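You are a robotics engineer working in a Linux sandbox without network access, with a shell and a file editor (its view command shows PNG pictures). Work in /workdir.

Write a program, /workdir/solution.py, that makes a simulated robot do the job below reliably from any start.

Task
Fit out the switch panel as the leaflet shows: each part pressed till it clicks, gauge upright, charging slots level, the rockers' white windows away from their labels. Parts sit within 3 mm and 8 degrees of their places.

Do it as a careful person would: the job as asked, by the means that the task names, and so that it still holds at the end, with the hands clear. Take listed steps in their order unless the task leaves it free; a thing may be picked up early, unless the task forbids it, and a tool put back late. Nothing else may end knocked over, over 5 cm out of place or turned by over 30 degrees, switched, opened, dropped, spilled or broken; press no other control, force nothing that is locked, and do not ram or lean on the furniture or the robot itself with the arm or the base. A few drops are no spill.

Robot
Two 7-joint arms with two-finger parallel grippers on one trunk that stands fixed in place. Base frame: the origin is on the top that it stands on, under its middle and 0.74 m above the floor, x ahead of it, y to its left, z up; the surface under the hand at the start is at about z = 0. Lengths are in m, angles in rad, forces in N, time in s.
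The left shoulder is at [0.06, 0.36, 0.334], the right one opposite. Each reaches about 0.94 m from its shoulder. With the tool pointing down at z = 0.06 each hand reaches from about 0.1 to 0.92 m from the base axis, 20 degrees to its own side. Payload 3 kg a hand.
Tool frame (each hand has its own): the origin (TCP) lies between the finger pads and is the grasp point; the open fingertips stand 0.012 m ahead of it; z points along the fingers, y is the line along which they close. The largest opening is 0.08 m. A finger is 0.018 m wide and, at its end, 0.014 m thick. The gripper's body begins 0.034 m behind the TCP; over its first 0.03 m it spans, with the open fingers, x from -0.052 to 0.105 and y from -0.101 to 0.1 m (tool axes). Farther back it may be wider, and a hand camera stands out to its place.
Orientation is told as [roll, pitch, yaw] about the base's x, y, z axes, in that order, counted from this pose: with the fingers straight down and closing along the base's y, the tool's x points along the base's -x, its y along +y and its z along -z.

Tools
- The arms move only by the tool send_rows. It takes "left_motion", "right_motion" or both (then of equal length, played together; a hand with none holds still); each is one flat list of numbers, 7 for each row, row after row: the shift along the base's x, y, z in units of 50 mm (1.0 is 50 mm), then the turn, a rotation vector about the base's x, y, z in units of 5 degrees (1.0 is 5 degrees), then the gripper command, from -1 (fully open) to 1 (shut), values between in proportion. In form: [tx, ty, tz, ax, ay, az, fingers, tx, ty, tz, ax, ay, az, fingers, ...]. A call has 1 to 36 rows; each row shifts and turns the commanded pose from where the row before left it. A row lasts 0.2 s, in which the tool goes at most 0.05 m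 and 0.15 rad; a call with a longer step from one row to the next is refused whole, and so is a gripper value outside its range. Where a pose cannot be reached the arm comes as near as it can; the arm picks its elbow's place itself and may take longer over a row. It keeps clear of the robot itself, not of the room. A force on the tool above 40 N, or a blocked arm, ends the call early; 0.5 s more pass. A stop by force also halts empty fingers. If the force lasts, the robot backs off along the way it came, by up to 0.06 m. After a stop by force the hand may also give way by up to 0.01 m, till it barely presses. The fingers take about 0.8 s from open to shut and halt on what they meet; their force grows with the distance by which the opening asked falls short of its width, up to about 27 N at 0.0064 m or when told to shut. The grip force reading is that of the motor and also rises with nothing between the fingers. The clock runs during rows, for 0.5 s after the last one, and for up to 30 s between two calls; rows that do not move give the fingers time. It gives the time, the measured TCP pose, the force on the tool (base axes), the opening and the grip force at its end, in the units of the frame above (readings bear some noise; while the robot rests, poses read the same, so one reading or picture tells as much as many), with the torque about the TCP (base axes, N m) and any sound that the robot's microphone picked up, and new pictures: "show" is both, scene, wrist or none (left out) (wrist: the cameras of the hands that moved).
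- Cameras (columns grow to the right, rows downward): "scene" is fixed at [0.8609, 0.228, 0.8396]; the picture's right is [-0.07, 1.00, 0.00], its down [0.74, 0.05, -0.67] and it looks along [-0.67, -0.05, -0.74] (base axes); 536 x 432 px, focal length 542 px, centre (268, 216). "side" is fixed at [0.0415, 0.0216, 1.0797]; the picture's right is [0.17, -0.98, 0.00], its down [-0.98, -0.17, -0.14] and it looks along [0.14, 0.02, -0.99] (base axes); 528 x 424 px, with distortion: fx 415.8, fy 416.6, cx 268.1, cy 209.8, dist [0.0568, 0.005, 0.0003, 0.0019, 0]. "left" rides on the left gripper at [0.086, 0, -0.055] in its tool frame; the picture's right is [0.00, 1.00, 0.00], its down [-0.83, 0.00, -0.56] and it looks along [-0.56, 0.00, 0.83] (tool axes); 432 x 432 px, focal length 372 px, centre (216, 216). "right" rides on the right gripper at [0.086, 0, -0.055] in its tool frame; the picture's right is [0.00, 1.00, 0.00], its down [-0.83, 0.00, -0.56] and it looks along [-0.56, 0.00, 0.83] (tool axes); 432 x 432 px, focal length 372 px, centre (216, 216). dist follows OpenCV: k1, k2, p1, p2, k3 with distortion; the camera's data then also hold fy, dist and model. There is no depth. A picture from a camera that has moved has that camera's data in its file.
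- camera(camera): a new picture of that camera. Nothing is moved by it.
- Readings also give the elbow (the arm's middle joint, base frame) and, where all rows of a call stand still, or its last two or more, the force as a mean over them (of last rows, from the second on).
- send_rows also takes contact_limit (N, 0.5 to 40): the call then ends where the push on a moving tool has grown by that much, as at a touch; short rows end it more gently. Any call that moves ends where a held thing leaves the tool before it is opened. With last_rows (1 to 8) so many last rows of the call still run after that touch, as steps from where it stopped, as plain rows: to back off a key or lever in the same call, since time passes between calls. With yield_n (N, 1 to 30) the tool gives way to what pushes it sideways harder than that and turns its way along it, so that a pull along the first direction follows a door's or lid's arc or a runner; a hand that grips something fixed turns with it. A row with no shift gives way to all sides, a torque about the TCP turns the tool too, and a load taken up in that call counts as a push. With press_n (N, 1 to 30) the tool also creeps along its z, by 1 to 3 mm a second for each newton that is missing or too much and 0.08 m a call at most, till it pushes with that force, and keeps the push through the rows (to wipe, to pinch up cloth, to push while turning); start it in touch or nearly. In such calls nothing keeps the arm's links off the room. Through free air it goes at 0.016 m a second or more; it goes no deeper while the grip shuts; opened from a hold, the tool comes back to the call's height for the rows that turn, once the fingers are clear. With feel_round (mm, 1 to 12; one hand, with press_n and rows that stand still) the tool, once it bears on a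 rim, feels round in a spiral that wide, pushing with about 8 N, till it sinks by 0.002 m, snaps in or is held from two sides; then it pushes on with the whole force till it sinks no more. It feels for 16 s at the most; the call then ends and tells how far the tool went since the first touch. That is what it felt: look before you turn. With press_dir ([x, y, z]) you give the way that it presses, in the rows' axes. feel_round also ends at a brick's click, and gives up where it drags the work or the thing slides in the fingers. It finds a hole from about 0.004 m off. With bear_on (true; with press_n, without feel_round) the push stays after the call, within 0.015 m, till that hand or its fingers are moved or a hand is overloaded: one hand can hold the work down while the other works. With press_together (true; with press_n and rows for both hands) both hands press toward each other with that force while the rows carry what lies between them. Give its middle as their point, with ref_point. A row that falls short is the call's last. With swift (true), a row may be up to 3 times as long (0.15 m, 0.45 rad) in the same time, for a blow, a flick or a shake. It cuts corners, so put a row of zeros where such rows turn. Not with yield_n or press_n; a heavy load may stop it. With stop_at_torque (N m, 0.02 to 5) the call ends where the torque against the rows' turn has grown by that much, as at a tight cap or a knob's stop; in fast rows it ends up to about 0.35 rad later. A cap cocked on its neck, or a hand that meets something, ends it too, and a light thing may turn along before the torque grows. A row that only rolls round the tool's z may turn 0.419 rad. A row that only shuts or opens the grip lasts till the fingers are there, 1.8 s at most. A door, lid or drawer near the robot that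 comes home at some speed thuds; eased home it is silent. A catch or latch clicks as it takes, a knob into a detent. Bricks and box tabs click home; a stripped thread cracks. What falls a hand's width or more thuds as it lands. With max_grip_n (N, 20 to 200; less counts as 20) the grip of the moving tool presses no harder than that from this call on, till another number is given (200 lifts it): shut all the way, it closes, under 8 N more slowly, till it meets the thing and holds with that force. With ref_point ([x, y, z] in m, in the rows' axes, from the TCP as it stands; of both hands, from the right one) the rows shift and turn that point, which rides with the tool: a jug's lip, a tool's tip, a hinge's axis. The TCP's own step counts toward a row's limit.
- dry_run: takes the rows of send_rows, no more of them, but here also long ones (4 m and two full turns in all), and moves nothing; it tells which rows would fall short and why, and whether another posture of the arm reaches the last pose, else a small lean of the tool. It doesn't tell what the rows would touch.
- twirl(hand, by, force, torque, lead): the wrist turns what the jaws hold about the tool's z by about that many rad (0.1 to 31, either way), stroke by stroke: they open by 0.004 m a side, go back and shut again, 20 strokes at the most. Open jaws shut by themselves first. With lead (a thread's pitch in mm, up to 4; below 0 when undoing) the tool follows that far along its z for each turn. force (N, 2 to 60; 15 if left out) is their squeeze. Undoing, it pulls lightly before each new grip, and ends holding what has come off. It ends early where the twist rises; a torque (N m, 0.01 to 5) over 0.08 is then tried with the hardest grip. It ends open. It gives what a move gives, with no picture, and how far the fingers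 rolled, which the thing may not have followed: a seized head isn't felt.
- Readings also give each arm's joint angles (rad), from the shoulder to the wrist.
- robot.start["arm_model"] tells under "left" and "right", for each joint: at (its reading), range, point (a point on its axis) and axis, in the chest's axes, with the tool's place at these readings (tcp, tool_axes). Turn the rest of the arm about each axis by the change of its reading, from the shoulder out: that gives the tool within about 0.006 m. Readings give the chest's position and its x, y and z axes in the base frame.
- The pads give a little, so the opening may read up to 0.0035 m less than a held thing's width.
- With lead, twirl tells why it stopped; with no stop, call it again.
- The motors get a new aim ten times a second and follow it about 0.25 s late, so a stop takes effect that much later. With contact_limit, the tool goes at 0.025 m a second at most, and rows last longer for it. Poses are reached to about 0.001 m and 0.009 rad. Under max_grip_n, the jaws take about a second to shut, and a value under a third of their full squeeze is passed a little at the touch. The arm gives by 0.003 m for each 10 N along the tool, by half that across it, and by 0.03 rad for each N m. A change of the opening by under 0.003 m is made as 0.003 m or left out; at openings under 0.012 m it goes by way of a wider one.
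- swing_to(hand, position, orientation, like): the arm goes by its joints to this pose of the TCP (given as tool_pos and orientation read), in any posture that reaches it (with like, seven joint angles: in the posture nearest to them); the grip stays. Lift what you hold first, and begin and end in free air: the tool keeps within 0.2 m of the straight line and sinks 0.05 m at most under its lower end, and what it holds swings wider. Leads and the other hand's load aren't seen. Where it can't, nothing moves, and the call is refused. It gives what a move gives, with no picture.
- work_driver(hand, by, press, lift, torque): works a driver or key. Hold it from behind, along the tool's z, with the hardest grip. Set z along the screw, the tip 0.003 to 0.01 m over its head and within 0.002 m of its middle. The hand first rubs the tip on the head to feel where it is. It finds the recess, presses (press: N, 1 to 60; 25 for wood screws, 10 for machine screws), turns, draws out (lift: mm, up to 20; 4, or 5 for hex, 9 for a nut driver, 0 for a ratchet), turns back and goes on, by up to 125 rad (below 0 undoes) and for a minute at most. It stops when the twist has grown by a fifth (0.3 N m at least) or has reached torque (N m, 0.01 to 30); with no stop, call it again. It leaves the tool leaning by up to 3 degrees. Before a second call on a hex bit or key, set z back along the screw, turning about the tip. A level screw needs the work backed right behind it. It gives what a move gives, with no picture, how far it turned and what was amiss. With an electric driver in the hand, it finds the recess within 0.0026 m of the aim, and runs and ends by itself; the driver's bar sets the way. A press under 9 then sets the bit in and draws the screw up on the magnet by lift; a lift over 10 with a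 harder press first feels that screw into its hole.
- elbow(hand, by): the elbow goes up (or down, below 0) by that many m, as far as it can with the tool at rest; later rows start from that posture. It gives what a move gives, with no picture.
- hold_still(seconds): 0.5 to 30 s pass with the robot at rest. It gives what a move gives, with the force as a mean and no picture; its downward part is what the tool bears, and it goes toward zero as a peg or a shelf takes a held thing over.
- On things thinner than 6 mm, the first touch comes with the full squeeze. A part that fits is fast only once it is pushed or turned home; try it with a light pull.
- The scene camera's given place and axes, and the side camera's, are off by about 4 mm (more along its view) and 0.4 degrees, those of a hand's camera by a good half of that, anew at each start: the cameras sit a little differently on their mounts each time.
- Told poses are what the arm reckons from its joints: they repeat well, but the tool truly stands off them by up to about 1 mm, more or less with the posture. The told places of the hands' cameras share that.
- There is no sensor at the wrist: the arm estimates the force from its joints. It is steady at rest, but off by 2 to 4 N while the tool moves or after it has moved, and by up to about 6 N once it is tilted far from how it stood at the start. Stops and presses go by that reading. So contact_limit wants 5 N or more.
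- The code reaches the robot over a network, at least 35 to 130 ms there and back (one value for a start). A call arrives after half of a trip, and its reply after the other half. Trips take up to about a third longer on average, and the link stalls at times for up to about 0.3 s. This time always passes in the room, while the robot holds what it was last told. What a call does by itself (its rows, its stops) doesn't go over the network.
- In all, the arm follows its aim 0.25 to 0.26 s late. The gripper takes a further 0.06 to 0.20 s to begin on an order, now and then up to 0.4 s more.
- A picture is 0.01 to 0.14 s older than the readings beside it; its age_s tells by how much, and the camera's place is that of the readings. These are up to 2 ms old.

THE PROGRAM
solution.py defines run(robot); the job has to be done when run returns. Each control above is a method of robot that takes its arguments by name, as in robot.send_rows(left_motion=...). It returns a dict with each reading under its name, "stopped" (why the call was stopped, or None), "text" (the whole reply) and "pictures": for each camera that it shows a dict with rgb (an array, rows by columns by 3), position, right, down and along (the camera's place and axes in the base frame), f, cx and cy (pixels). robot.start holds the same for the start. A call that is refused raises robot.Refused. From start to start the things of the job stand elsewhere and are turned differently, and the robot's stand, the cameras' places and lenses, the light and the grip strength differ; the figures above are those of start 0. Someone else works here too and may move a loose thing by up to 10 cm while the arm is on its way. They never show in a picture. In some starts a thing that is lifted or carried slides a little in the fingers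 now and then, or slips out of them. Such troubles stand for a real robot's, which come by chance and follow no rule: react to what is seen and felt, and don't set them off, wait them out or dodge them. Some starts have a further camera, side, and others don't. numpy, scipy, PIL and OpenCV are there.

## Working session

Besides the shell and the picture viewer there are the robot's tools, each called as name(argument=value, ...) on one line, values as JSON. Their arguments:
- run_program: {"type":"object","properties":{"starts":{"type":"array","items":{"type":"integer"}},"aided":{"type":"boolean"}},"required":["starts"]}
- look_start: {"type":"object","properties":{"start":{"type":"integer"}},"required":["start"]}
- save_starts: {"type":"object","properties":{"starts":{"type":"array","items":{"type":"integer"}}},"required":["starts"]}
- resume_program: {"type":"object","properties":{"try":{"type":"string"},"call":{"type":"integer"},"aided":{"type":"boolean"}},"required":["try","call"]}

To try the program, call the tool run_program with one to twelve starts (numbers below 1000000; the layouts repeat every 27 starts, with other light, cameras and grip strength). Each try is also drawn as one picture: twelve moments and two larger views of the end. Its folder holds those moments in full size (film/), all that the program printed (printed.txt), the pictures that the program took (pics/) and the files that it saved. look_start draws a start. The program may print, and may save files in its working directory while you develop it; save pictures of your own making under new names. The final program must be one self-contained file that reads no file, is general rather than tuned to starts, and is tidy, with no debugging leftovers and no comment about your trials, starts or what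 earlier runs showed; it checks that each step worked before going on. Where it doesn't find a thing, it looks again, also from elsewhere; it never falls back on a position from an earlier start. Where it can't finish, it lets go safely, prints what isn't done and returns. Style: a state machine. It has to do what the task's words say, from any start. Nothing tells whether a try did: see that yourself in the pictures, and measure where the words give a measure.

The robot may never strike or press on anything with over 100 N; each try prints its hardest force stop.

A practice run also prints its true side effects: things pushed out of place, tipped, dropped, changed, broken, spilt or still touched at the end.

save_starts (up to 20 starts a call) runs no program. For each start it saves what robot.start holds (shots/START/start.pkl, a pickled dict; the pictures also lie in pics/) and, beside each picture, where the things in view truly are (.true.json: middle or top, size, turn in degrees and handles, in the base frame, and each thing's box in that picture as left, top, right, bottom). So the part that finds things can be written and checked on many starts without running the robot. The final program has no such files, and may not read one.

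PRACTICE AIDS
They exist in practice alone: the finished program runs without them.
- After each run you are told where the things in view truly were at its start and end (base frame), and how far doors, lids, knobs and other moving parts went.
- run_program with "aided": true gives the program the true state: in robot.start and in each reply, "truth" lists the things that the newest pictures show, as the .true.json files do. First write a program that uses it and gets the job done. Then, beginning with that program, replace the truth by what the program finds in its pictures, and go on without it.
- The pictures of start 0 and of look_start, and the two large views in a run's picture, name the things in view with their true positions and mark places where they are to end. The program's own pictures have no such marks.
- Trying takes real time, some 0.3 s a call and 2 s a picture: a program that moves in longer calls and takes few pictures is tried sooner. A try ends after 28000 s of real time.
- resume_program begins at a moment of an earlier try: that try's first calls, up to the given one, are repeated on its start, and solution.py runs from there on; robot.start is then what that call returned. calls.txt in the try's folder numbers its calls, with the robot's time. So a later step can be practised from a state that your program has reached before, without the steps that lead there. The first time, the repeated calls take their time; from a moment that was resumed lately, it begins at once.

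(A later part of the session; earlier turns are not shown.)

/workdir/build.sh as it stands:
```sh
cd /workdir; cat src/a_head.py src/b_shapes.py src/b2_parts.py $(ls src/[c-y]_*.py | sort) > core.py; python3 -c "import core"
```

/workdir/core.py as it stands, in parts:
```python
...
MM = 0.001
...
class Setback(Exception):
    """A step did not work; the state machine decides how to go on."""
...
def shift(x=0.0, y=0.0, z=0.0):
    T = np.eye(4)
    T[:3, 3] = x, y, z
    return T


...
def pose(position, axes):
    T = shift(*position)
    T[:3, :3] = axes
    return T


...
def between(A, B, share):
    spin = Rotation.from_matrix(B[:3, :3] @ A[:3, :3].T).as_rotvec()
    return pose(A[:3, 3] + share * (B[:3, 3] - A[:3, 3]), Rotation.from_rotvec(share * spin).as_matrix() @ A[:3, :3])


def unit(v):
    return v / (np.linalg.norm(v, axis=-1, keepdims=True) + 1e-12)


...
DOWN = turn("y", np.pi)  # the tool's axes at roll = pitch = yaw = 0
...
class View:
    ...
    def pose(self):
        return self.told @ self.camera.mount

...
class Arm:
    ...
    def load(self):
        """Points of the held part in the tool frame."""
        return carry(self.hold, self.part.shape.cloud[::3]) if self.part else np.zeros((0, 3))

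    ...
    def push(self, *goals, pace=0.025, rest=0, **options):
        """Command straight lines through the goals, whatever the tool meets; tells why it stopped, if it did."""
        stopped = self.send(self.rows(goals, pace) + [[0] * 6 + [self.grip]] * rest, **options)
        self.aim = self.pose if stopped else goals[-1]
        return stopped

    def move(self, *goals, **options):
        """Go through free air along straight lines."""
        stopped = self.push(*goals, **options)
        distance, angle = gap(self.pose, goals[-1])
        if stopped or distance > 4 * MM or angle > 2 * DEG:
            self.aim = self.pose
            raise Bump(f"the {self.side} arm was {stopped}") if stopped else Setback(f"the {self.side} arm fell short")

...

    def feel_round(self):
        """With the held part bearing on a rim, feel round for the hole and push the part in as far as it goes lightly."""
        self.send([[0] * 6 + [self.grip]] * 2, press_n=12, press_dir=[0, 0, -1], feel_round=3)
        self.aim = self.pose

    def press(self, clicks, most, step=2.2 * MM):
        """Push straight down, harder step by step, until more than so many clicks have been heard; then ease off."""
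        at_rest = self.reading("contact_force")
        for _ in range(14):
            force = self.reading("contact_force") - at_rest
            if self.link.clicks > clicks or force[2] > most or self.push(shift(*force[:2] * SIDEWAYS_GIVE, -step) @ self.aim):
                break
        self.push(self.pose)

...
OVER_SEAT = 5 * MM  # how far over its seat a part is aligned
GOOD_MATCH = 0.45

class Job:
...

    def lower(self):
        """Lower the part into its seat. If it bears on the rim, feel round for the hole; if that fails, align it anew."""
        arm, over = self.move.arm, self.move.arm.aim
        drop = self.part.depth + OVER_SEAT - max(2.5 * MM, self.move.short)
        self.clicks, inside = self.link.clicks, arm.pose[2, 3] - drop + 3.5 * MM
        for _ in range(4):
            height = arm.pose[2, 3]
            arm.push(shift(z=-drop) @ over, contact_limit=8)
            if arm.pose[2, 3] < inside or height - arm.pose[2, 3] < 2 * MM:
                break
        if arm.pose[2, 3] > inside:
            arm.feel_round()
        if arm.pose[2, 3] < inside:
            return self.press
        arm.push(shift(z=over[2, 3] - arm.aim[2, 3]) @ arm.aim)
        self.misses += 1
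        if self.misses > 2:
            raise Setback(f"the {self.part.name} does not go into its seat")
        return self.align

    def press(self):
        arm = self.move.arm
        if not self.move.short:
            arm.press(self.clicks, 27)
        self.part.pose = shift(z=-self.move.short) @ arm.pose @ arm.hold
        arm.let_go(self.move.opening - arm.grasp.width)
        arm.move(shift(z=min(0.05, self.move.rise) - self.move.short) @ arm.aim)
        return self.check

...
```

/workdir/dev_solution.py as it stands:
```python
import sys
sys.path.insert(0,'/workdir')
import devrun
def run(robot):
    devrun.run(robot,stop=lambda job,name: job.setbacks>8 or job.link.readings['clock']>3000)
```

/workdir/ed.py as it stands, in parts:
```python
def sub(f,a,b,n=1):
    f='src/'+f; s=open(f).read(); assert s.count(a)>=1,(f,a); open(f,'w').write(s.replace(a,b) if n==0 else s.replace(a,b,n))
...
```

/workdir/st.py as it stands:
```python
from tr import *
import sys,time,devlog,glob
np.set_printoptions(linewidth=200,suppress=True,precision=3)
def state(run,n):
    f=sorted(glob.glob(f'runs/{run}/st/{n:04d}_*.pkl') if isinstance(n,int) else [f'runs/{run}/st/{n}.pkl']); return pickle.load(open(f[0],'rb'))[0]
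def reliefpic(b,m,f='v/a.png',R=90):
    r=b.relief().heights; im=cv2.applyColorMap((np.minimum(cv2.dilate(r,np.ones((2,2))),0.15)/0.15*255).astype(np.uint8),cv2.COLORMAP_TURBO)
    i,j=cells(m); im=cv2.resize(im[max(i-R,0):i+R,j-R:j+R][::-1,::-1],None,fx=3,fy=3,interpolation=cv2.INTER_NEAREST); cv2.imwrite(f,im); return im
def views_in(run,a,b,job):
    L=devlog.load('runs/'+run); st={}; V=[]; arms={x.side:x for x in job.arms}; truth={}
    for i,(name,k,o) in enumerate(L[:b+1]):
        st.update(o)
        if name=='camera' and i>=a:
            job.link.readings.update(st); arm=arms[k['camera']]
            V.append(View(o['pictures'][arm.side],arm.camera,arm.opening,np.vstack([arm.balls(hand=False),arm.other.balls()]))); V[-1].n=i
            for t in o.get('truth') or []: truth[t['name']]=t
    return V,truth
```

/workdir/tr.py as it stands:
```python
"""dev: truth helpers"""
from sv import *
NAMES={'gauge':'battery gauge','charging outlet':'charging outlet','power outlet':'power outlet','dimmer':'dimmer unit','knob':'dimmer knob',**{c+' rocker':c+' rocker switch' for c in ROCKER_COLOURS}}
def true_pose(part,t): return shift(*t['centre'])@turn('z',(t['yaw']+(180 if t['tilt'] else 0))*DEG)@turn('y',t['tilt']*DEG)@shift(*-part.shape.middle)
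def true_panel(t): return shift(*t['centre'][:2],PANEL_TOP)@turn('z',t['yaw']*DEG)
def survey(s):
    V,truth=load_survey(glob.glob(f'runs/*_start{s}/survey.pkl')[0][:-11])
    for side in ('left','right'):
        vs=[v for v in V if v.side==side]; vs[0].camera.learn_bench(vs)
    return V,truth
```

```bash
cd /workdir; cat t70.py; ls runs 2>/dev/null | tail -20; ls | head -100
```

```text
"""descents that missed"""
from st import *
for run in sys.argv[1:]:
    T=[l.split() for l in open(f'runs/{run}/trace.txt') if l[:1].isdigit()]; L=None
    for a,b in zip(T,T[1:]):
        if a[2]=='lower' and b[2]!='press':
            L=L or devlog.load('runs/'+run); out=[]
            for n,k,o in L[int(a[0])+1:int(b[0])+1]:
                h='left' if 'left_motion' in k else 'right'; p0=next(x[2][h+'_tool_pos'] for x in L[int(a[0])::-1] if h+'_tool_pos' in x[2])
                out.append(f"{((np.array(o[h+'_tool_pos'])-p0)*1e3).round(1).tolist()} F{o[h+'_contact_force']}")
            print(run[-2:],a[0],a[3][1:],' | '.join(out[:-1]))
019_start36
019_start37
019_start38
020_start37
021_start37
022_start29
022_start30
022_start37
022_start41
022_start45
022_start53
023_start27
023_start30
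023_start39
023_start40
023_start48
023_start53
024_start40
025_start40
026_start40
__pycache__
build.sh
calls.py
core.py
crop.py
dev2.py
dev_solution.py
devlog.py
devrun.py
dump.py
ed.py
exp1.py
meas.py
mkset.py
mont.py
old
pics
resume.txt
runs
shots
solution.py
src
st.py
start0
survey_prog.py
sv.py
t10.py
t11.py
t12.py
t13.py
t14.py
t15.py
t16.py
t17.py
t18.py
t19.py
t20.py
t21.py
t22.py
t23.py
t23b.py
t24.py
t25.py
t26.py
t27.py
t28.py
t29.py
t30.py
t31.py
t32.py
t33.py
t34.py
t35.py
t36.py
t37.py
t38.py
t39.py
t40.py
t41.py
t42.py
t43.py
t44.py
t45.py
t46.py
t47.py
t48.py
t49.py
t50.py
t51.py
t52.py
t53.py
t54.py
t55.py
t56.py
t57.py
t58.py
t59.py
t60.py
t61.py
t62.py
t63.py
t64.py
t65.py
t66.py
t67.py
t68.py
t69.py
t70.py
t9.py
tr.py
truthtab.py
v
```

```bash
cd /workdir; export OPENBLAS_NUM_THREADS=1; cat > t71.py <<'E'
"""all descents: pushes with stop depth and force"""
from st import *
for run in sys.argv[1:]:
    T=[l.split() for l in open(f'runs/{run}/trace.txt') if l[:1].isdigit()]; L=devlog.load('runs/'+run)
    for a,b in zip(T,T[1:]):
        if a[2]=='lower':
            out=[]
            for n,k,o in L[int(a[0])+1:int(b[0])+1]:
                h='left' if 'left_motion' in k else 'right'; r0=next(x[2] for x in L[int(a[0])::-1] if h+'_tool_pos' in x[2])
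                if 'contact_limit' in k: out.append(f"{(r0[h+'_tool_pos'][2]-o[h+'_tool_pos'][2])*1e3:.1f}{'s' if o['stopped'] else ''} F{o[h+'_contact_force'][2]-r0[h+'_contact_force'][2]:.0f}")
            if len(out)>1 or b[2]!='press': print(run[-2:],a[0],a[3][1:7],b[2],' | '.join(out))
E
python t71.py 023_start27 023_start39 023_start40 023_start48 023_start53 022_start29 022_start37 022_start41 022_start45 2>&1 | tail -60
```

```text
27 738 yellow align 7.0s F-0 | 7.4s F-0
27 742 yellow align 6.7s F1 | 7.2s F-0
27 748 yellow recover 8.0s F-0 | 8.0s F0
39 105 gauge] align 3.4s F-0 | 3.9s F0
39 211 power align 7.7s F1 | 7.8s F1
39 222 power align 7.3s F-0 | 7.4s F1
39 226 power recover 18.9s F1 | 19.1s F1
39 315 dimmer press 8.9s F-1 | 25.4 F1
39 463 green align 13.8s F0 | 13.8s F0
39 467 green align 12.8s F3 | 13.2s F4
39 599 yellow press 16.7s F1 | 28.7 F2
40 259 dimmer press 7.9s F-0 | 24.3 F-0
40 532 blue align 6.8s F-1 | 7.2s F1
40 538 blue align 5.9s F0 | 17.2s F-0 | 17.4s F-1
40 545 blue recover 6.2s F1 | 6.4s F1
40 562 blue align 6.2s F-1 | 6.7s F-1
40 573 blue align 6.6s F0 | 7.0s F0
40 642 yellow align 5.4s F0 | 5.6s F-0
40 648 yellow press 6.9s F0 | 18.5s F-0 | 23.4 F2
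48 555 green press 8.1s F0 | 29.3 F1
53 184 power align 7.1s F1 | 7.2s F1
53 190 power press 21.6s F-1 | 24.2s F-0 | 33.4 F-0
53 701 blue press 8.2s F-0 | 28.6 F0
53 769 yellow press 8.7s F-1 | 28.5 F2
29 209 gauge] press 8.0s F-1 | 29.6 F2
37 200 gauge] align 8.4s F2 | 8.5s F1
37 208 gauge] align 8.4s F-0 | 9.2s F-2
41 335 knob] align 4.8s F-1 | 4.8s F-2
41 346 knob] align 2.3s F0 | 2.4s F0
41 350 knob] recover 1.9s F2
45 215 power align 7.9s F1 | 8.1s F2
45 225 power align 8.3s F2 | 8.4s F3
45 231 power recover 7.9s F-1 | 8.0s F1
45 245 power align 8.9s F0 | 9.1s F0
45 610 green press 8.0s F-1 | 28.9 F1
45 767 blue align 6.5s F0 | 6.5s F0
45 773 blue press 17.5s F-1 | 29.6 F-0
```

```bash
cd /workdir; export OPENBLAS_NUM_THREADS=1; cat > /tmp/e.py <<'E'
from ed import *
between('e_motion.py','    def feel_round(self):','    def press(self','''    def sink(self, goal):
        """Go straight down to the goal for as long as light pushes get on; tells whether the tool came near it."""
        for _ in range(4):
            height = self.pose[2, 3]
            self.push(goal, contact_limit=8)
            if self.pose[2, 3] < goal[2, 3] + 3.5 * MM:
                return True
            if height - self.pose[2, 3] < 2 * MM:
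                break
        return False

''')
between('k_job.py','    def lower(self):','    def press(self):','''    def lower(self):
        """Lower the part into its seat. While it bears on the rim, lift it and try a little to each side; then align it anew."""
        arm, over = self.move.arm, self.move.arm.aim
        drop = self.part.depth + OVER_SEAT - max(2.5 * MM, self.move.short)
        across = unit(over[:3, 1] * [1, 1, 0])
        self.clicks = self.link.clicks
        for aside in np.array(TOUCHES) @ [np.cross([0, 0, 1], across), across]:
            if aside.any():
                arm.push(shift(*aside) @ over, pace=0.002)
            if arm.sink(shift(z=-drop) @ shift(*aside) @ over):
                return self.press
            arm.push(shift(z=over[2, 3] - arm.aim[2, 3]) @ arm.aim)
        self.misses += 1
        if self.misses > 1:
            raise Setback(f"the {self.part.name} does not go into its seat")
        return self.align

''')
sub('k_job.py','GOOD_MATCH = 0.45','TOUCHES = np.array([(0, 0), (-1.8, 0), (1.8, 0), (0, 1.5), (0, -1.5)]) * MM  # where the hole is tried for, along and across the hand\nGOOD_MATCH = 0.45')
sub('k_job.py','np.array(TOUCHES) @','TOUCHES @')
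E
python /tmp/e.py; sh build.sh; cat ed.py; python - <<'E'
from core import *
over=DOWN
across=unit(over[:3,1]*[1,1,0]); print(np.cross([0,0,1],across), over[:3,0])
E
cat resume.txt; cp dev_solution.py solution.py; grep -n "def lower" -A22 core.py; grep -n "def sink" -A14 core.py
```

```text
def sub(f,a,b,n=1):
    f='src/'+f; s=open(f).read(); assert s.count(a)>=1,(f,a); open(f,'w').write(s.replace(a,b) if n==0 else s.replace(a,b,n))
def between(f,a,b,new):
    f='src/'+f; s=open(f).read(); i=s.index(a); j=s.index(b,i) if b else len(s); open(f,'w').write(s[:i]+new+s[j:])
[-1.  0.  0.] [-1.0000000e+00  0.0000000e+00 -1.2246468e-16]
/workdir/runs/023_start40/st/0532_lower.pkl
1972:    def lower(self):
1973-        """Lower the part into its seat. While it bears on the rim, lift it and try a little to each side; then align it anew."""
1974-        arm, over = self.move.arm, self.move.arm.aim
1975-        drop = self.part.depth + OVER_SEAT - max(2.5 * MM, self.move.short)
1976-        across = unit(over[:3, 1] * [1, 1, 0])
1977-        self.clicks = self.link.clicks
1978-        for aside in TOUCHES @ [np.cross([0, 0, 1], across), across]:
1979-            if aside.any():
1980-                arm.push(shift(*aside) @ over, pace=0.002)
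1981-            if arm.sink(shift(z=-drop) @ shift(*aside) @ over):
1982-                return self.press
1983-            arm.push(shift(z=over[2, 3] - arm.aim[2, 3]) @ arm.aim)
1984-        self.misses += 1
1985-        if self.misses > 1:
1986-            raise Setback(f"the {self.part.name} does not go into its seat")
1987-        return self.align
1988-
1989-    def press(self):
1990-        arm = self.move.arm
1991-        if not self.move.short:
1992-            arm.press(self.clicks, 27)
1993-        self.part.pose = shift(z=-self.move.short) @ arm.pose @ arm.hold
1994-        arm.let_go(self.move.opening - arm.grasp.width)
883:    def sink(self, goal):
884-        """Go straight down to the goal for as long as light pushes get on; tells whether the tool came near it."""
885-        for _ in range(4):
886-            height = self.pose[2, 3]
887-            self.push(goal, contact_limit=8)
888-            if self.pose[2, 3] < goal[2, 3] + 3.5 * MM:
889-                return True
890-            if height - self.pose[2, 3] < 2 * MM:
891-                break
892-        return False
893-
894-    def press(self, clicks, most, step=2.2 * MM):
895-        """Push straight down, harder step by step, until more than so many clicks have been heard; then ease off."""
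896-        at_rest = self.reading("contact_force")
897-        for _ in range(14):
```

resume_program(try="023_start40", call=532, aided=true)

```text
start 40: the program ran to its end; ended at 1153 s after 276 calls; force stops 1, the hardest at 40 N; side effects: none; picture: runs/027_start40/film.png
truly, at the start (base frame, m): switch panel middle [0.27, -0.015, 0.026], turned -90.0 degrees; battery gauge middle [0.274, -0.23, 0.02], turned -9.0 degrees; charging outlet middle [0.442, -0.14, 0.021], turned 82.0 degrees; power outlet middle [0.448, -0.224, 0.015], turned -106.0 degrees; dimmer unit middle [0.433, 0.047, 0.016], turned 107.0 degrees; dimmer knob middle [0.148, -0.252, 0.01], turned -44.0 degrees; yellow rocker switch middle [0.236, 0.248, 0.012], turned 102.0 degrees; blue rocker switch middle [0.124, 0.087, 0.012], turned 20.0 degrees; green rocker switch middle [0.391, 0.174, 0.012], turned 104.0 degrees; red rocker switch middle [0.444, -0.033, 0.012], turned 116.0 degrees; leaflet middle [0.599, -0.015, 0.133], turned -90.0 degrees; red hose tail middle [0.381, 0.44, 0.031], turned -90.0 degrees; strainer bowl middle [0.3, 0.355, 0.028], turned -90.0 degrees; yellow hose tail middle [0.327, 0.44, 0.031], turned -90.0 degrees; hose tail holder middle [0.3, 0.44, 0.01], turned -90.0 degrees; blue hose tail middle [0.273, 0.44, 0.031], turned -90.0 degrees
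truly, at the end (base frame, m): switch panel middle [0.269, -0.017, 0.026], turned -91.0 degrees; battery gauge middle [0.306, 0.068, 0.043], turned -92.0 degrees; charging outlet middle [0.305, -0.003, 0.042], turned -91.0 degrees; power outlet middle [0.304, -0.058, 0.042], turned 91.0 degrees; dimmer unit middle [0.303, -0.114, 0.051], turned 89.0 degrees; dimmer knob middle [0.303, -0.114, 0.07], turned 148.0 degrees; yellow rocker switch middle [0.242, 0.067, 0.046], turned -91.0 degrees; blue rocker switch middle [0.241, 0.011, 0.046], turned -91.0 degrees; green rocker switch middle [0.24, -0.045, 0.046], turned -90.0 degrees; red rocker switch middle [0.24, -0.101, 0.046], turned -90.0 degrees
blue rocker: clicked, 0.9 mm and 0.7 degrees from its place
Setback: the yellow rocker does not go into its seat.
Setback: the yellow rocker cannot be seated as it is held.
Setback: there is no room to lay the yellow rocker down.
Setback: the yellow rocker cannot be seated as it is held.
yellow rocker: no click, 2.1 mm and 1.8 degrees from its place
yellow rocker: clicked, 0.8 mm and 0.7 degrees from its place
All parts are fitted and have clicked.
```

```bash
cd /workdir; export OPENBLAS_NUM_THREADS=1; grep -v "fit " runs/027_start40/trace.txt | head -70; cat calls.py
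```

```text
532 t=790/0 lower [blue rocker]
537 t=796/6 press [blue rocker]
544 t=802/13 check [blue rocker]
546 t=804/15 choose [blue rocker]
546 t=804/16 approach [yellow rocker] right body 29.4
555 t=822/27 inspect [yellow rocker]
556 t=822/28 pick [yellow rocker] right body 29.9
562 t=831/34 decide [yellow rocker]
562 t=831/35 hold_out [yellow rocker] left head 14.2
573 t=853/55 hand_over [yellow rocker]
584 t=864/68 decide [yellow rocker]
584 t=864/68 carry_to_seat [yellow rocker] left head 9.9
593 t=876/79 sight [yellow rocker]
597 t=880/83 align [yellow rocker]
602 t=884/90 lower [yellow rocker]
621 t=904/109 align [yellow rocker]
626 t=909/117 lower [yellow rocker]
   !! the yellow rocker does not go into its seat
645 t=928/140 recover [yellow rocker]
646 t=929/141 decide [yellow rocker]
646 t=929/141 carry_to_seat [yellow rocker] left head 12.9
649 t=932/144 sight [yellow rocker]
   !! the yellow rocker cannot be seated as it is held
650 t=932/146 recover [yellow rocker]
651 t=934/147 decide [yellow rocker]
651 t=934/147 lay_down [yellow rocker]
   !! there is no room to lay the yellow rocker down
651 t=934/148 recover [yellow rocker]
651 t=934/148 survey [yellow rocker]
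715 t=1025/252 choose [yellow rocker]
715 t=1025/252 decide [yellow rocker]
715 t=1025/253 carry_to_seat [yellow rocker] left head 16.5
721 t=1037/265 sight [yellow rocker]
   !! the yellow rocker cannot be seated as it is held
722 t=1037/267 recover [yellow rocker]
723 t=1040/269 decide [yellow rocker]
723 t=1040/269 lay_down [yellow rocker]
737 t=1057/287 choose [yellow rocker]
737 t=1057/291 approach [yellow rocker] left body 19.1
742 t=1068/297 inspect [yellow rocker]
743 t=1068/299 pick [yellow rocker] left body 19.1
749 t=1076/305 decide [yellow rocker]
749 t=1076/306 hold_out [yellow rocker] right head 9.7
758 t=1092/321 hand_over [yellow rocker]
769 t=1104/335 decide [yellow rocker]
769 t=1104/335 carry_to_seat [yellow rocker] right head 8.0
777 t=1116/346 sight [yellow rocker]
781 t=1120/351 align [yellow rocker]
789 t=1129/365 lower [yellow rocker]
790 t=1130/367 press [yellow rocker]
792 t=1133/368 check [yellow rocker]
793 t=1133/370 tap [yellow rocker]
803 t=1144/379 check [yellow rocker]
805 t=1146/382 choose [yellow rocker]
805 t=1146/382 finish [yellow rocker]
808 t=1153/386 report [yellow rocker]
import sys,devlog,numpy as np
L=devlog.load('runs/'+sys.argv[1]); a,b=(int(sys.argv[2]),int(sys.argv[3])) if len(sys.argv)>3 else (0,0)
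for i,(name,k,o) in enumerate(L):
    if (a<=i<=b and i) or (not b and (o.get('stopped') or 'refused' in o)):
        h=k.get('hand') or k.get('camera') or ('left' if 'left_motion' in k else 'right')
        if 'refused' in o: print(i,name,h,np.round(k.get('position',[0]),3),o['refused']); continue
        m=np.array(k.get(h+'_motion',[0]*7)).reshape(-1,7)
        if h+'_tool_pos' not in o: print(i,name,h,o['text'][:200] if name=='dry_run' else ''); continue
        print(i,name[:5],h[0],(m[:,:3].sum(0)*50).round(1),k.get('contact_limit',''),f"t{o['clock']:.1f}",np.round(np.array(o[h+'_tool_pos'])*1e3,1),'F',o[h+'_contact_force'],'w',o[h+'_width'],o[h+'_finger_force'],o.get('heard') or '',(o.get('stopped') or '')[:70])
```

```bash
cd /workdir; export OPENBLAS_NUM_THREADS=1; sed -n '/^593 /,/^651 /p' runs/027_start40/trace.txt; python calls.py 027_start40 69 113
```

```text
593 t=876/79 sight [yellow rocker]
      fit yellow m 0.62 moved [0.1 0.9 0.3] [ 0.4 -2.  -0.5] truth-err [ 1.  -1.6  0.2] tilt 2/0 yaw -90/-90.0
      fit yellow m 0.62 moved [0.1 0.9 0.3] [ 0.4 -2.  -0.4] truth-err [ 1.  -1.7  0.2] tilt 2/0 yaw -90/-90.0
      fit panel m 0.99 moved [-0.3 -0.   0.7] [-0.3 -0.1  0.1] truth-err [ 0.9 -0.6  0.2] tilt 0/0 yaw -91/-91.0
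597 t=880/83 align [yellow rocker]
      fit yellow m 0.66 moved [ 0.2  0.  -0. ] [-0.5  0.  -0.7] truth-err [ 1.1 -1.5 -0. ] tilt 0/2 yaw -90/-91.0
      fit yellow m 0.65 moved [ 0.2 -0.  -0. ] [-0.5 -0.  -0.7] truth-err [ 1.1 -1.5 -0. ] tilt 0/2 yaw -90/-91.0
      fit panel m 0.83 moved [-0.2 -0.1  0.7] [-0.3 -0.2  0. ] truth-err [ 0.9 -0.4  0.4] tilt 0/0 yaw -91/-91.0
      fit yellow m 0.65 moved [ 0.6 -0.2 -0. ] [-0.9 -2.1 -0.3] truth-err [ 1.  -1.9  0.5] tilt 2/2 yaw -90/-92.0
      fit yellow m 0.62 moved [ 0.7 -0.1 -0.2] [ 0.3 -2.   0.8] truth-err [ 0.8 -1.7  0.5] tilt 2/2 yaw -92/-92.0
      fit panel m 0.84 moved [-0.   0.2  0.6] [-0.1 -0.1 -0.1] truth-err [ 1.1 -0.4  0.2] tilt 0/0 yaw -91/-91.0
      fit yellow m 0.65 moved [0.  0.  0.2] [-0.3 -0.  -0.4] truth-err [ 0.5 -1.9  0.2] tilt 0/4 yaw -90/-92.0
      fit yellow m 0.65 moved [0.  0.  0.2] [-0.3 -0.  -0.4] truth-err [ 0.5 -1.9  0.2] tilt 0/4 yaw -90/-92.0
      fit panel m 0.88 moved [ 0.2 -0.1  0.8] [-0.2 -0.1  0.1] truth-err [ 1.  -0.6  0.3] tilt 0/0 yaw -91/-91.0
602 t=884/90 lower [yellow rocker]
621 t=904/109 align [yellow rocker]
      fit yellow m 0.50 moved [-2.7  0.4 -5.2] [ 0.7  6.9 -1.1] truth-err [ 1.5 -3.7  2.5] tilt 7/18 yaw -90/-93.0
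      fit yellow m 0.70 moved [-4.6  0.7 -0.4] [ 2.5 17.9 -1.2] truth-err [ 1.2 -2.   0.1] tilt 18/18 yaw -91/-93.0
      fit panel m 0.88 moved [-0.2  0.4  0.8] [-0.1 -0.1 -0.2] truth-err [ 0.2 -0.5  0.4] tilt 0/0 yaw -91/-91.0
      fit yellow m 0.71 moved [ 1.1 -0.1 -0.8] [ 0.1 -2.4  0.4] truth-err [ 0.8 -1.7  0.9] tilt 2/0 yaw -91/-93.0
      fit panel m 0.90 moved [-0.5  0.2  1. ] [-0.1 -0.   0. ] truth-err [0.3 0.1 0.5] tilt 0/0 yaw -91/-91.0
      fit yellow m 0.71 moved [ 0.2 -0.1 -0.6] [ 0.  -0.9  0.2] truth-err [ 1.5 -1.   0.7] tilt 1/3 yaw -91/-92.0
      fit panel m 0.89 moved [0.1 0.  1.1] [-0.1 -0.1 -0. ] truth-err [ 0.3 -0.   0.6] tilt 0/0 yaw -91/-91.0
626 t=909/117 lower [yellow rocker]
   !! the yellow rocker does not go into its seat
645 t=928/140 recover [yellow rocker]
646 t=929/141 decide [yellow rocker]
646 t=929/141 carry_to_seat [yellow rocker] left head 12.9
649 t=932/144 sight [yellow rocker]
      fit yellow m 0.86 moved [-0.7 -0.1 -0.4] [0.2 7.5 0.7] truth-err [ 0.4 -0.9  1.3] tilt 8/12 yaw -91/-91.0
      fit panel m 0.95 moved [-0.1 -0.1  1. ] [-0.2 -0.1  0.1] truth-err [0.3 0.  0.6] tilt 0/0 yaw -91/-91.0
   !! the yellow rocker cannot be seated as it is held
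650 t=932/146 recover [yellow rocker]
651 t=934/147 decide [yellow rocker]
69 send_ l [-0.6 -0.1  0.6]  t883.9 [241.5  66.2 105.3] F [-1.9, 1.4, -0.5] w 0.0362 25.6  
70 camera left 
71 send_ l [  0.    0.  -23.7] 8 t886.1 [240.8  66.8  98.5] F [-0.6, 0.3, -1.0] w 0.0362 25.1  stopped in row 1 (left hand): the force on the tool changed by as much
72 send_ l [  0.7  -0.7 -16.7] 8 t887.1 [241.5  65.8  97.4] F [-1.8, 0.9, -1.6] w 0.0362 25.3  stopped in row 1 (left hand): the force on the tool changed by as much
73 send_ l [0.  0.  8.1]  t887.9 [241.6  66.2 105.7] F [-1.9, 1.3, -1.4] w 0.0362 24.6  
74 send_ l [-0.1 -1.5  0. ]  t888.8 [240.9  65.1 105.8] F [-1.9, 0.5, -1.5] w 0.0362 24.9  
75 send_ l [  0.    0.  -23.7] 8 t890.0 [241.1  64.4  96.4] F [-1.5, -0.2, 0.7] w 0.0362 24.6  stopped in row 1 (left hand): the force on the tool changed by as much
76 send_ l [  0.3  -0.1 -14.6] 8 t891.0 [241.2  64.3  96.2] F [-1.3, -0.5, 1.0] w 0.0362 25.1  stopped in row 1 (left hand): the force on the tool changed by as much
77 send_ l [0.  0.  9.3]  t891.7 [241.4  64.7 105.4] F [-0.8, 1.3, -0.9] w 0.0362 24.3  
78 send_ l [0.4 3.6 0. ]  t892.7 [241.5  68.8 105.5] F [-1.6, -0.2, -0.6] w 0.0362 24.7  
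79 send_ l [  0.    0.  -23.7] 8 t894.0 [241.1  68.1  96.9] F [-2.1, 0.8, -0.8] w 0.0362 24.4  stopped in row 1 (left hand): the force on the tool changed by as much
80 send_ l [  0.5  -0.2 -15.1] 8 t895.0 [241.5  68.2  96.8] F [-1.4, -1.1, 1.9] w 0.0362 24.9  stopped in row 1 (left hand): the force on the tool changed by as much
81 send_ l [0.  0.  8.7]  t895.7 [242.1  69.  105.1] F [-1.7, 1.6, -1.0] w 0.0362 24.9  
82 send_ l [ 1.5 -2.1  0. ]  t896.7 [243.8  66.4 105.5] F [-0.8, 0.3, -1.3] w 0.0362 25.2  
83 send_ l [  0.    0.  -23.7] 8 t897.9 [243.4  66.   98.1] F [-1.4, -0.3, -0.7] w 0.0365 24.9  stopped in row 1 (left hand): the force on the tool changed by as much
84 send_ l [ -0.4   0.1 -16.3] 8 t898.9 [242.9  66.1  97.5] F [-1.3, 0.7, -1.2] w 0.0365 24.9  stopped in row 1 (left hand): the force on the tool changed by as much
85 send_ l [0. 0. 8.]  t899.8 [243.   66.  105.7] F [-1.3, 0.8, -1.1] w 0.0365 25.5  
86 send_ l [-2.9  0.1  0. ]  t900.8 [240.7  66.7 105.4] F [-1.0, 1.4, -0.6] w 0.0365 24.9  
87 send_ l [  0.    0.  -23.7] 8 t902.1 [240.4  66.1  97.7] F [-0.1, 0.4, -0.6] w 0.0365 24.6  stopped in row 1 (left hand): the force on the tool changed by as much
88 send_ l [ -0.4   0.1 -15.9] 8 t903.1 [240.5  65.9  97.4] F [-3.0, 3.8, 6.7] w 0.0365 25.2  stopped in row 1 (left hand): the force on the tool changed by as much
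89 send_ l [0.  0.  8.1]  t903.8 [240.6  66.6 105.4] F [-1.1, 0.1, -0.3] w 0.0365 24.9  
90 camera left 
91 send_ l [ 0.7  2.9 -3.2]  t906.4 [241.6  69.3 102.7] F [-1.8, 0.9, -1.2] w 0.0365 25.4  
92 camera left 
93 send_ l [-0.1 -0.7 -0.5]  t908.6 [241.3  68.9 102.2] F [-3.5, 0.1, -0.4] w 0.0365 25.6  
94 camera left 
95 send_ l [  0.    0.  -23.7] 8 t910.6 [240.9  68.2  96.3] F [-2.1, -0.2, -1.1] w 0.0365 25.3  stopped in row 1 (left hand): the force on the tool changed by as much
96 send_ l [  0.2  -0.1 -18.2] 8 t911.5 [241.2  68.2  95.9] F [-2.6, 0.8, -1.4] w 0.0365 25.0  stopped in row 1 (left hand): the force on the tool changed by as much
97 send_ l [0.  0.  5.9]  t912.3 [240.9  68.9 102. ] F [-2.4, 0.9, -1.6] w 0.0365 24.7  
98 send_ l [-0.2 -1.9  0. ]  t913.1 [240.6  66.5 101.9] F [-1.1, 1.6, -2.1] w 0.0365 25.6  
99 send_ l [  0.    0.  -23.7] 8 t914.2 [241.   66.3  96. ] F [-1.6, 0.5, -0.1] w 0.0365 24.9  stopped in row 1 (left hand): the force on the tool passed its limit a
100 send_ l [  0.   -0.  -17.9] 8 t915.1 [241.2  66.2  95.7] F [-1.9, 0.5, -0.3] w 0.0365 25.1  stopped in row 1 (left hand): the force on the tool changed by as much
101 send_ l [0.  0.  6.1]  t915.9 [241.1  66.1 101.4] F [-2.0, 0.7, -1.6] w 0.0365 24.8  
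102 send_ l [-0.   3.7  0. ]  t916.8 [241.5  69.3 101.5] F [-1.4, 0.8, -1.0] w 0.0365 24.9  
103 send_ l [  0.    0.  -23.7] 8 t918.0 [240.9  69.4  95.8] F [-1.5, 0.6, 0.2] w 0.0365 24.3  stopped in row 1 (left hand): the force on the tool changed by as much
104 send_ l [  0.3   0.5 -17.7] 8 t918.9 [240.8  69.5  95.9] F [-2.0, 0.0, -0.6] w 0.0365 24.6  stopped in row 1 (left hand): the force on the tool changed by as much
105 send_ l [0.  0.  5.9]  t919.7 [240.9  69.6 102. ] F [-2.2, -0.5, -0.6] w 0.0365 24.9  
106 send_ l [ 1.8 -1.5  0. ]  t920.7 [243.   68.6 101.8] F [-2.7, 0.5, -1.2] w 0.0365 25.0  
107 send_ l [  0.    0.  -23.7] 8 t921.9 [241.8  67.7  95.8] F [-5.0, 1.3, 0.5] w 0.0365 24.6  stopped in row 1 (left hand): the force on the tool changed by as much
108 send_ l [  0.8   0.3 -17.7] 8 t922.9 [242.1  68.4  95.6] F [-2.3, 0.9, 0.2] w 0.0365 25.0  stopped in row 1 (left hand): the force on the tool changed by as much
109 send_ l [0.  0.  6.2]  t923.6 [242.8  68.8 101.4] F [-1.9, 0.3, -0.8] w 0.0365 24.7  
110 send_ l [-2.5 -0.3  0. ]  t924.6 [240.4  68.  101.4] F [-2.1, 0.2, -0.6] w 0.0365 25.3  
111 send_ l [  0.    0.  -23.7] 8 t925.8 [241.2  67.7  95.5] F [-1.7, -1.3, 0.7] w 0.0365 25.4  stopped in row 1 (left hand): the force on the tool changed by as much
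112 send_ l [ -1.6   0.4 -17.4] 8 t926.7 [241.2  67.9  95.5] F [-1.8, 0.2, 0.1] w 0.0365 25.0  stopped in row 1 (left hand): the force on the tool changed by as much
113 send_ l [0.  0.  6.3]  t927.5 [240.8  68.3 101.6] F [-3.1, 0.5, -1.9] w 0.0365 25.4  
```

```bash
cd /workdir; cat exp1.py | head -40; ls runs/027_start40/fit | sed -n 1,60p | tr '\n' ' '; python - <<'E'
import cv2,numpy as np
a=cv2.imread('runs/027_start40/fit/0602_align_yel.jpg'); b=cv2.imread('runs/027_start40/fit/0650_sight_yel.jpg')
print(a.shape)
cv2.imwrite('v/a.png',np.hstack([cv2.resize(x[150:650,180:680],None,fx=1.5,fy=1.5) for x in (a,b)]))
E
```

```text
import sys
sys.path.insert(0,'/workdir')
import devrun,core
from core import *
def run(robot):
    def lower(self):
        arm,over=self.move.arm,self.move.arm.aim; z0=arm.pose[:3,3].copy()
        ex=unit(arm.pose[:3,0]*[1,1,0]); ey=unit(arm.pose[:3,1]*[1,1,0])
        def show(tag):
            arm.view(); t={x['name']:x for x in self.link.readings['truth']}; p=t.get(devrun.NAMES[self.part.name]); pa=t.get('switch panel')
            d=(arm.pose[:3,3]-z0)*1e3
            print(tag,np.round([d@ex,d@ey,d[2]],1),p and (p['centre'],p['tilt']),pa and (pa['centre'][:2],pa['yaw']))
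        for dx,dy in [(x,0) for x in (-4.5,-3.5,-2.5,-2,-1.5,-1,-0.5,0,1,2,3)]+[(-1.5,y) for y in (-2.5,-1.5,-0.8,0.8,1.5,2.5)]:
            o=shift(*(dx*ex+dy*ey)*MM)@over
            arm.push(shift(z=0.004)@o,o); arm.push(shift(z=-0.011)@o,contact_limit=6); show((dx,dy)); arm.push(o)
    core.Job.lower=lower
    devrun.run(robot)
0545_check_blu.jpg 0545_check_pan.jpg 0556_inspect_yel.jpg 0575_hand_over_yel.jpg 0579_hand_over_yel.jpg 0594_sight_pan.jpg 0594_sight_yel.jpg 0598_align_pan.jpg 0598_align_yel.jpg 0600_align_pan.jpg 0600_align_yel.jpg 0602_align_pan.jpg 0602_align_yel.jpg 0622_align_pan.jpg 0622_align_yel.jpg 0624_align_pan.jpg 0624_align_yel.jpg 0626_align_pan.jpg 0626_align_yel.jpg 0650_sight_pan.jpg 0650_sight_yel.jpg 0722_sight_pan.jpg 0722_sight_yel.jpg 0743_inspect_yel.jpg 0760_hand_over_yel.jpg 0764_hand_over_yel.jpg 0778_sight_pan.jpg 0778_sight_yel.jpg 0782_align_pan.jpg 0782_align_yel.jpg 0784_align_pan.jpg 0784_align_yel.jpg 0786_align_pan.jpg 0786_align_yel.jpg 0788_align_pan.jpg 0788_align_yel.jpg 0793_check_pan.jpg 0793_check_yel.jpg 0804_check_pan.jpg 0804_check_yel.jpg (864, 864, 3)
```

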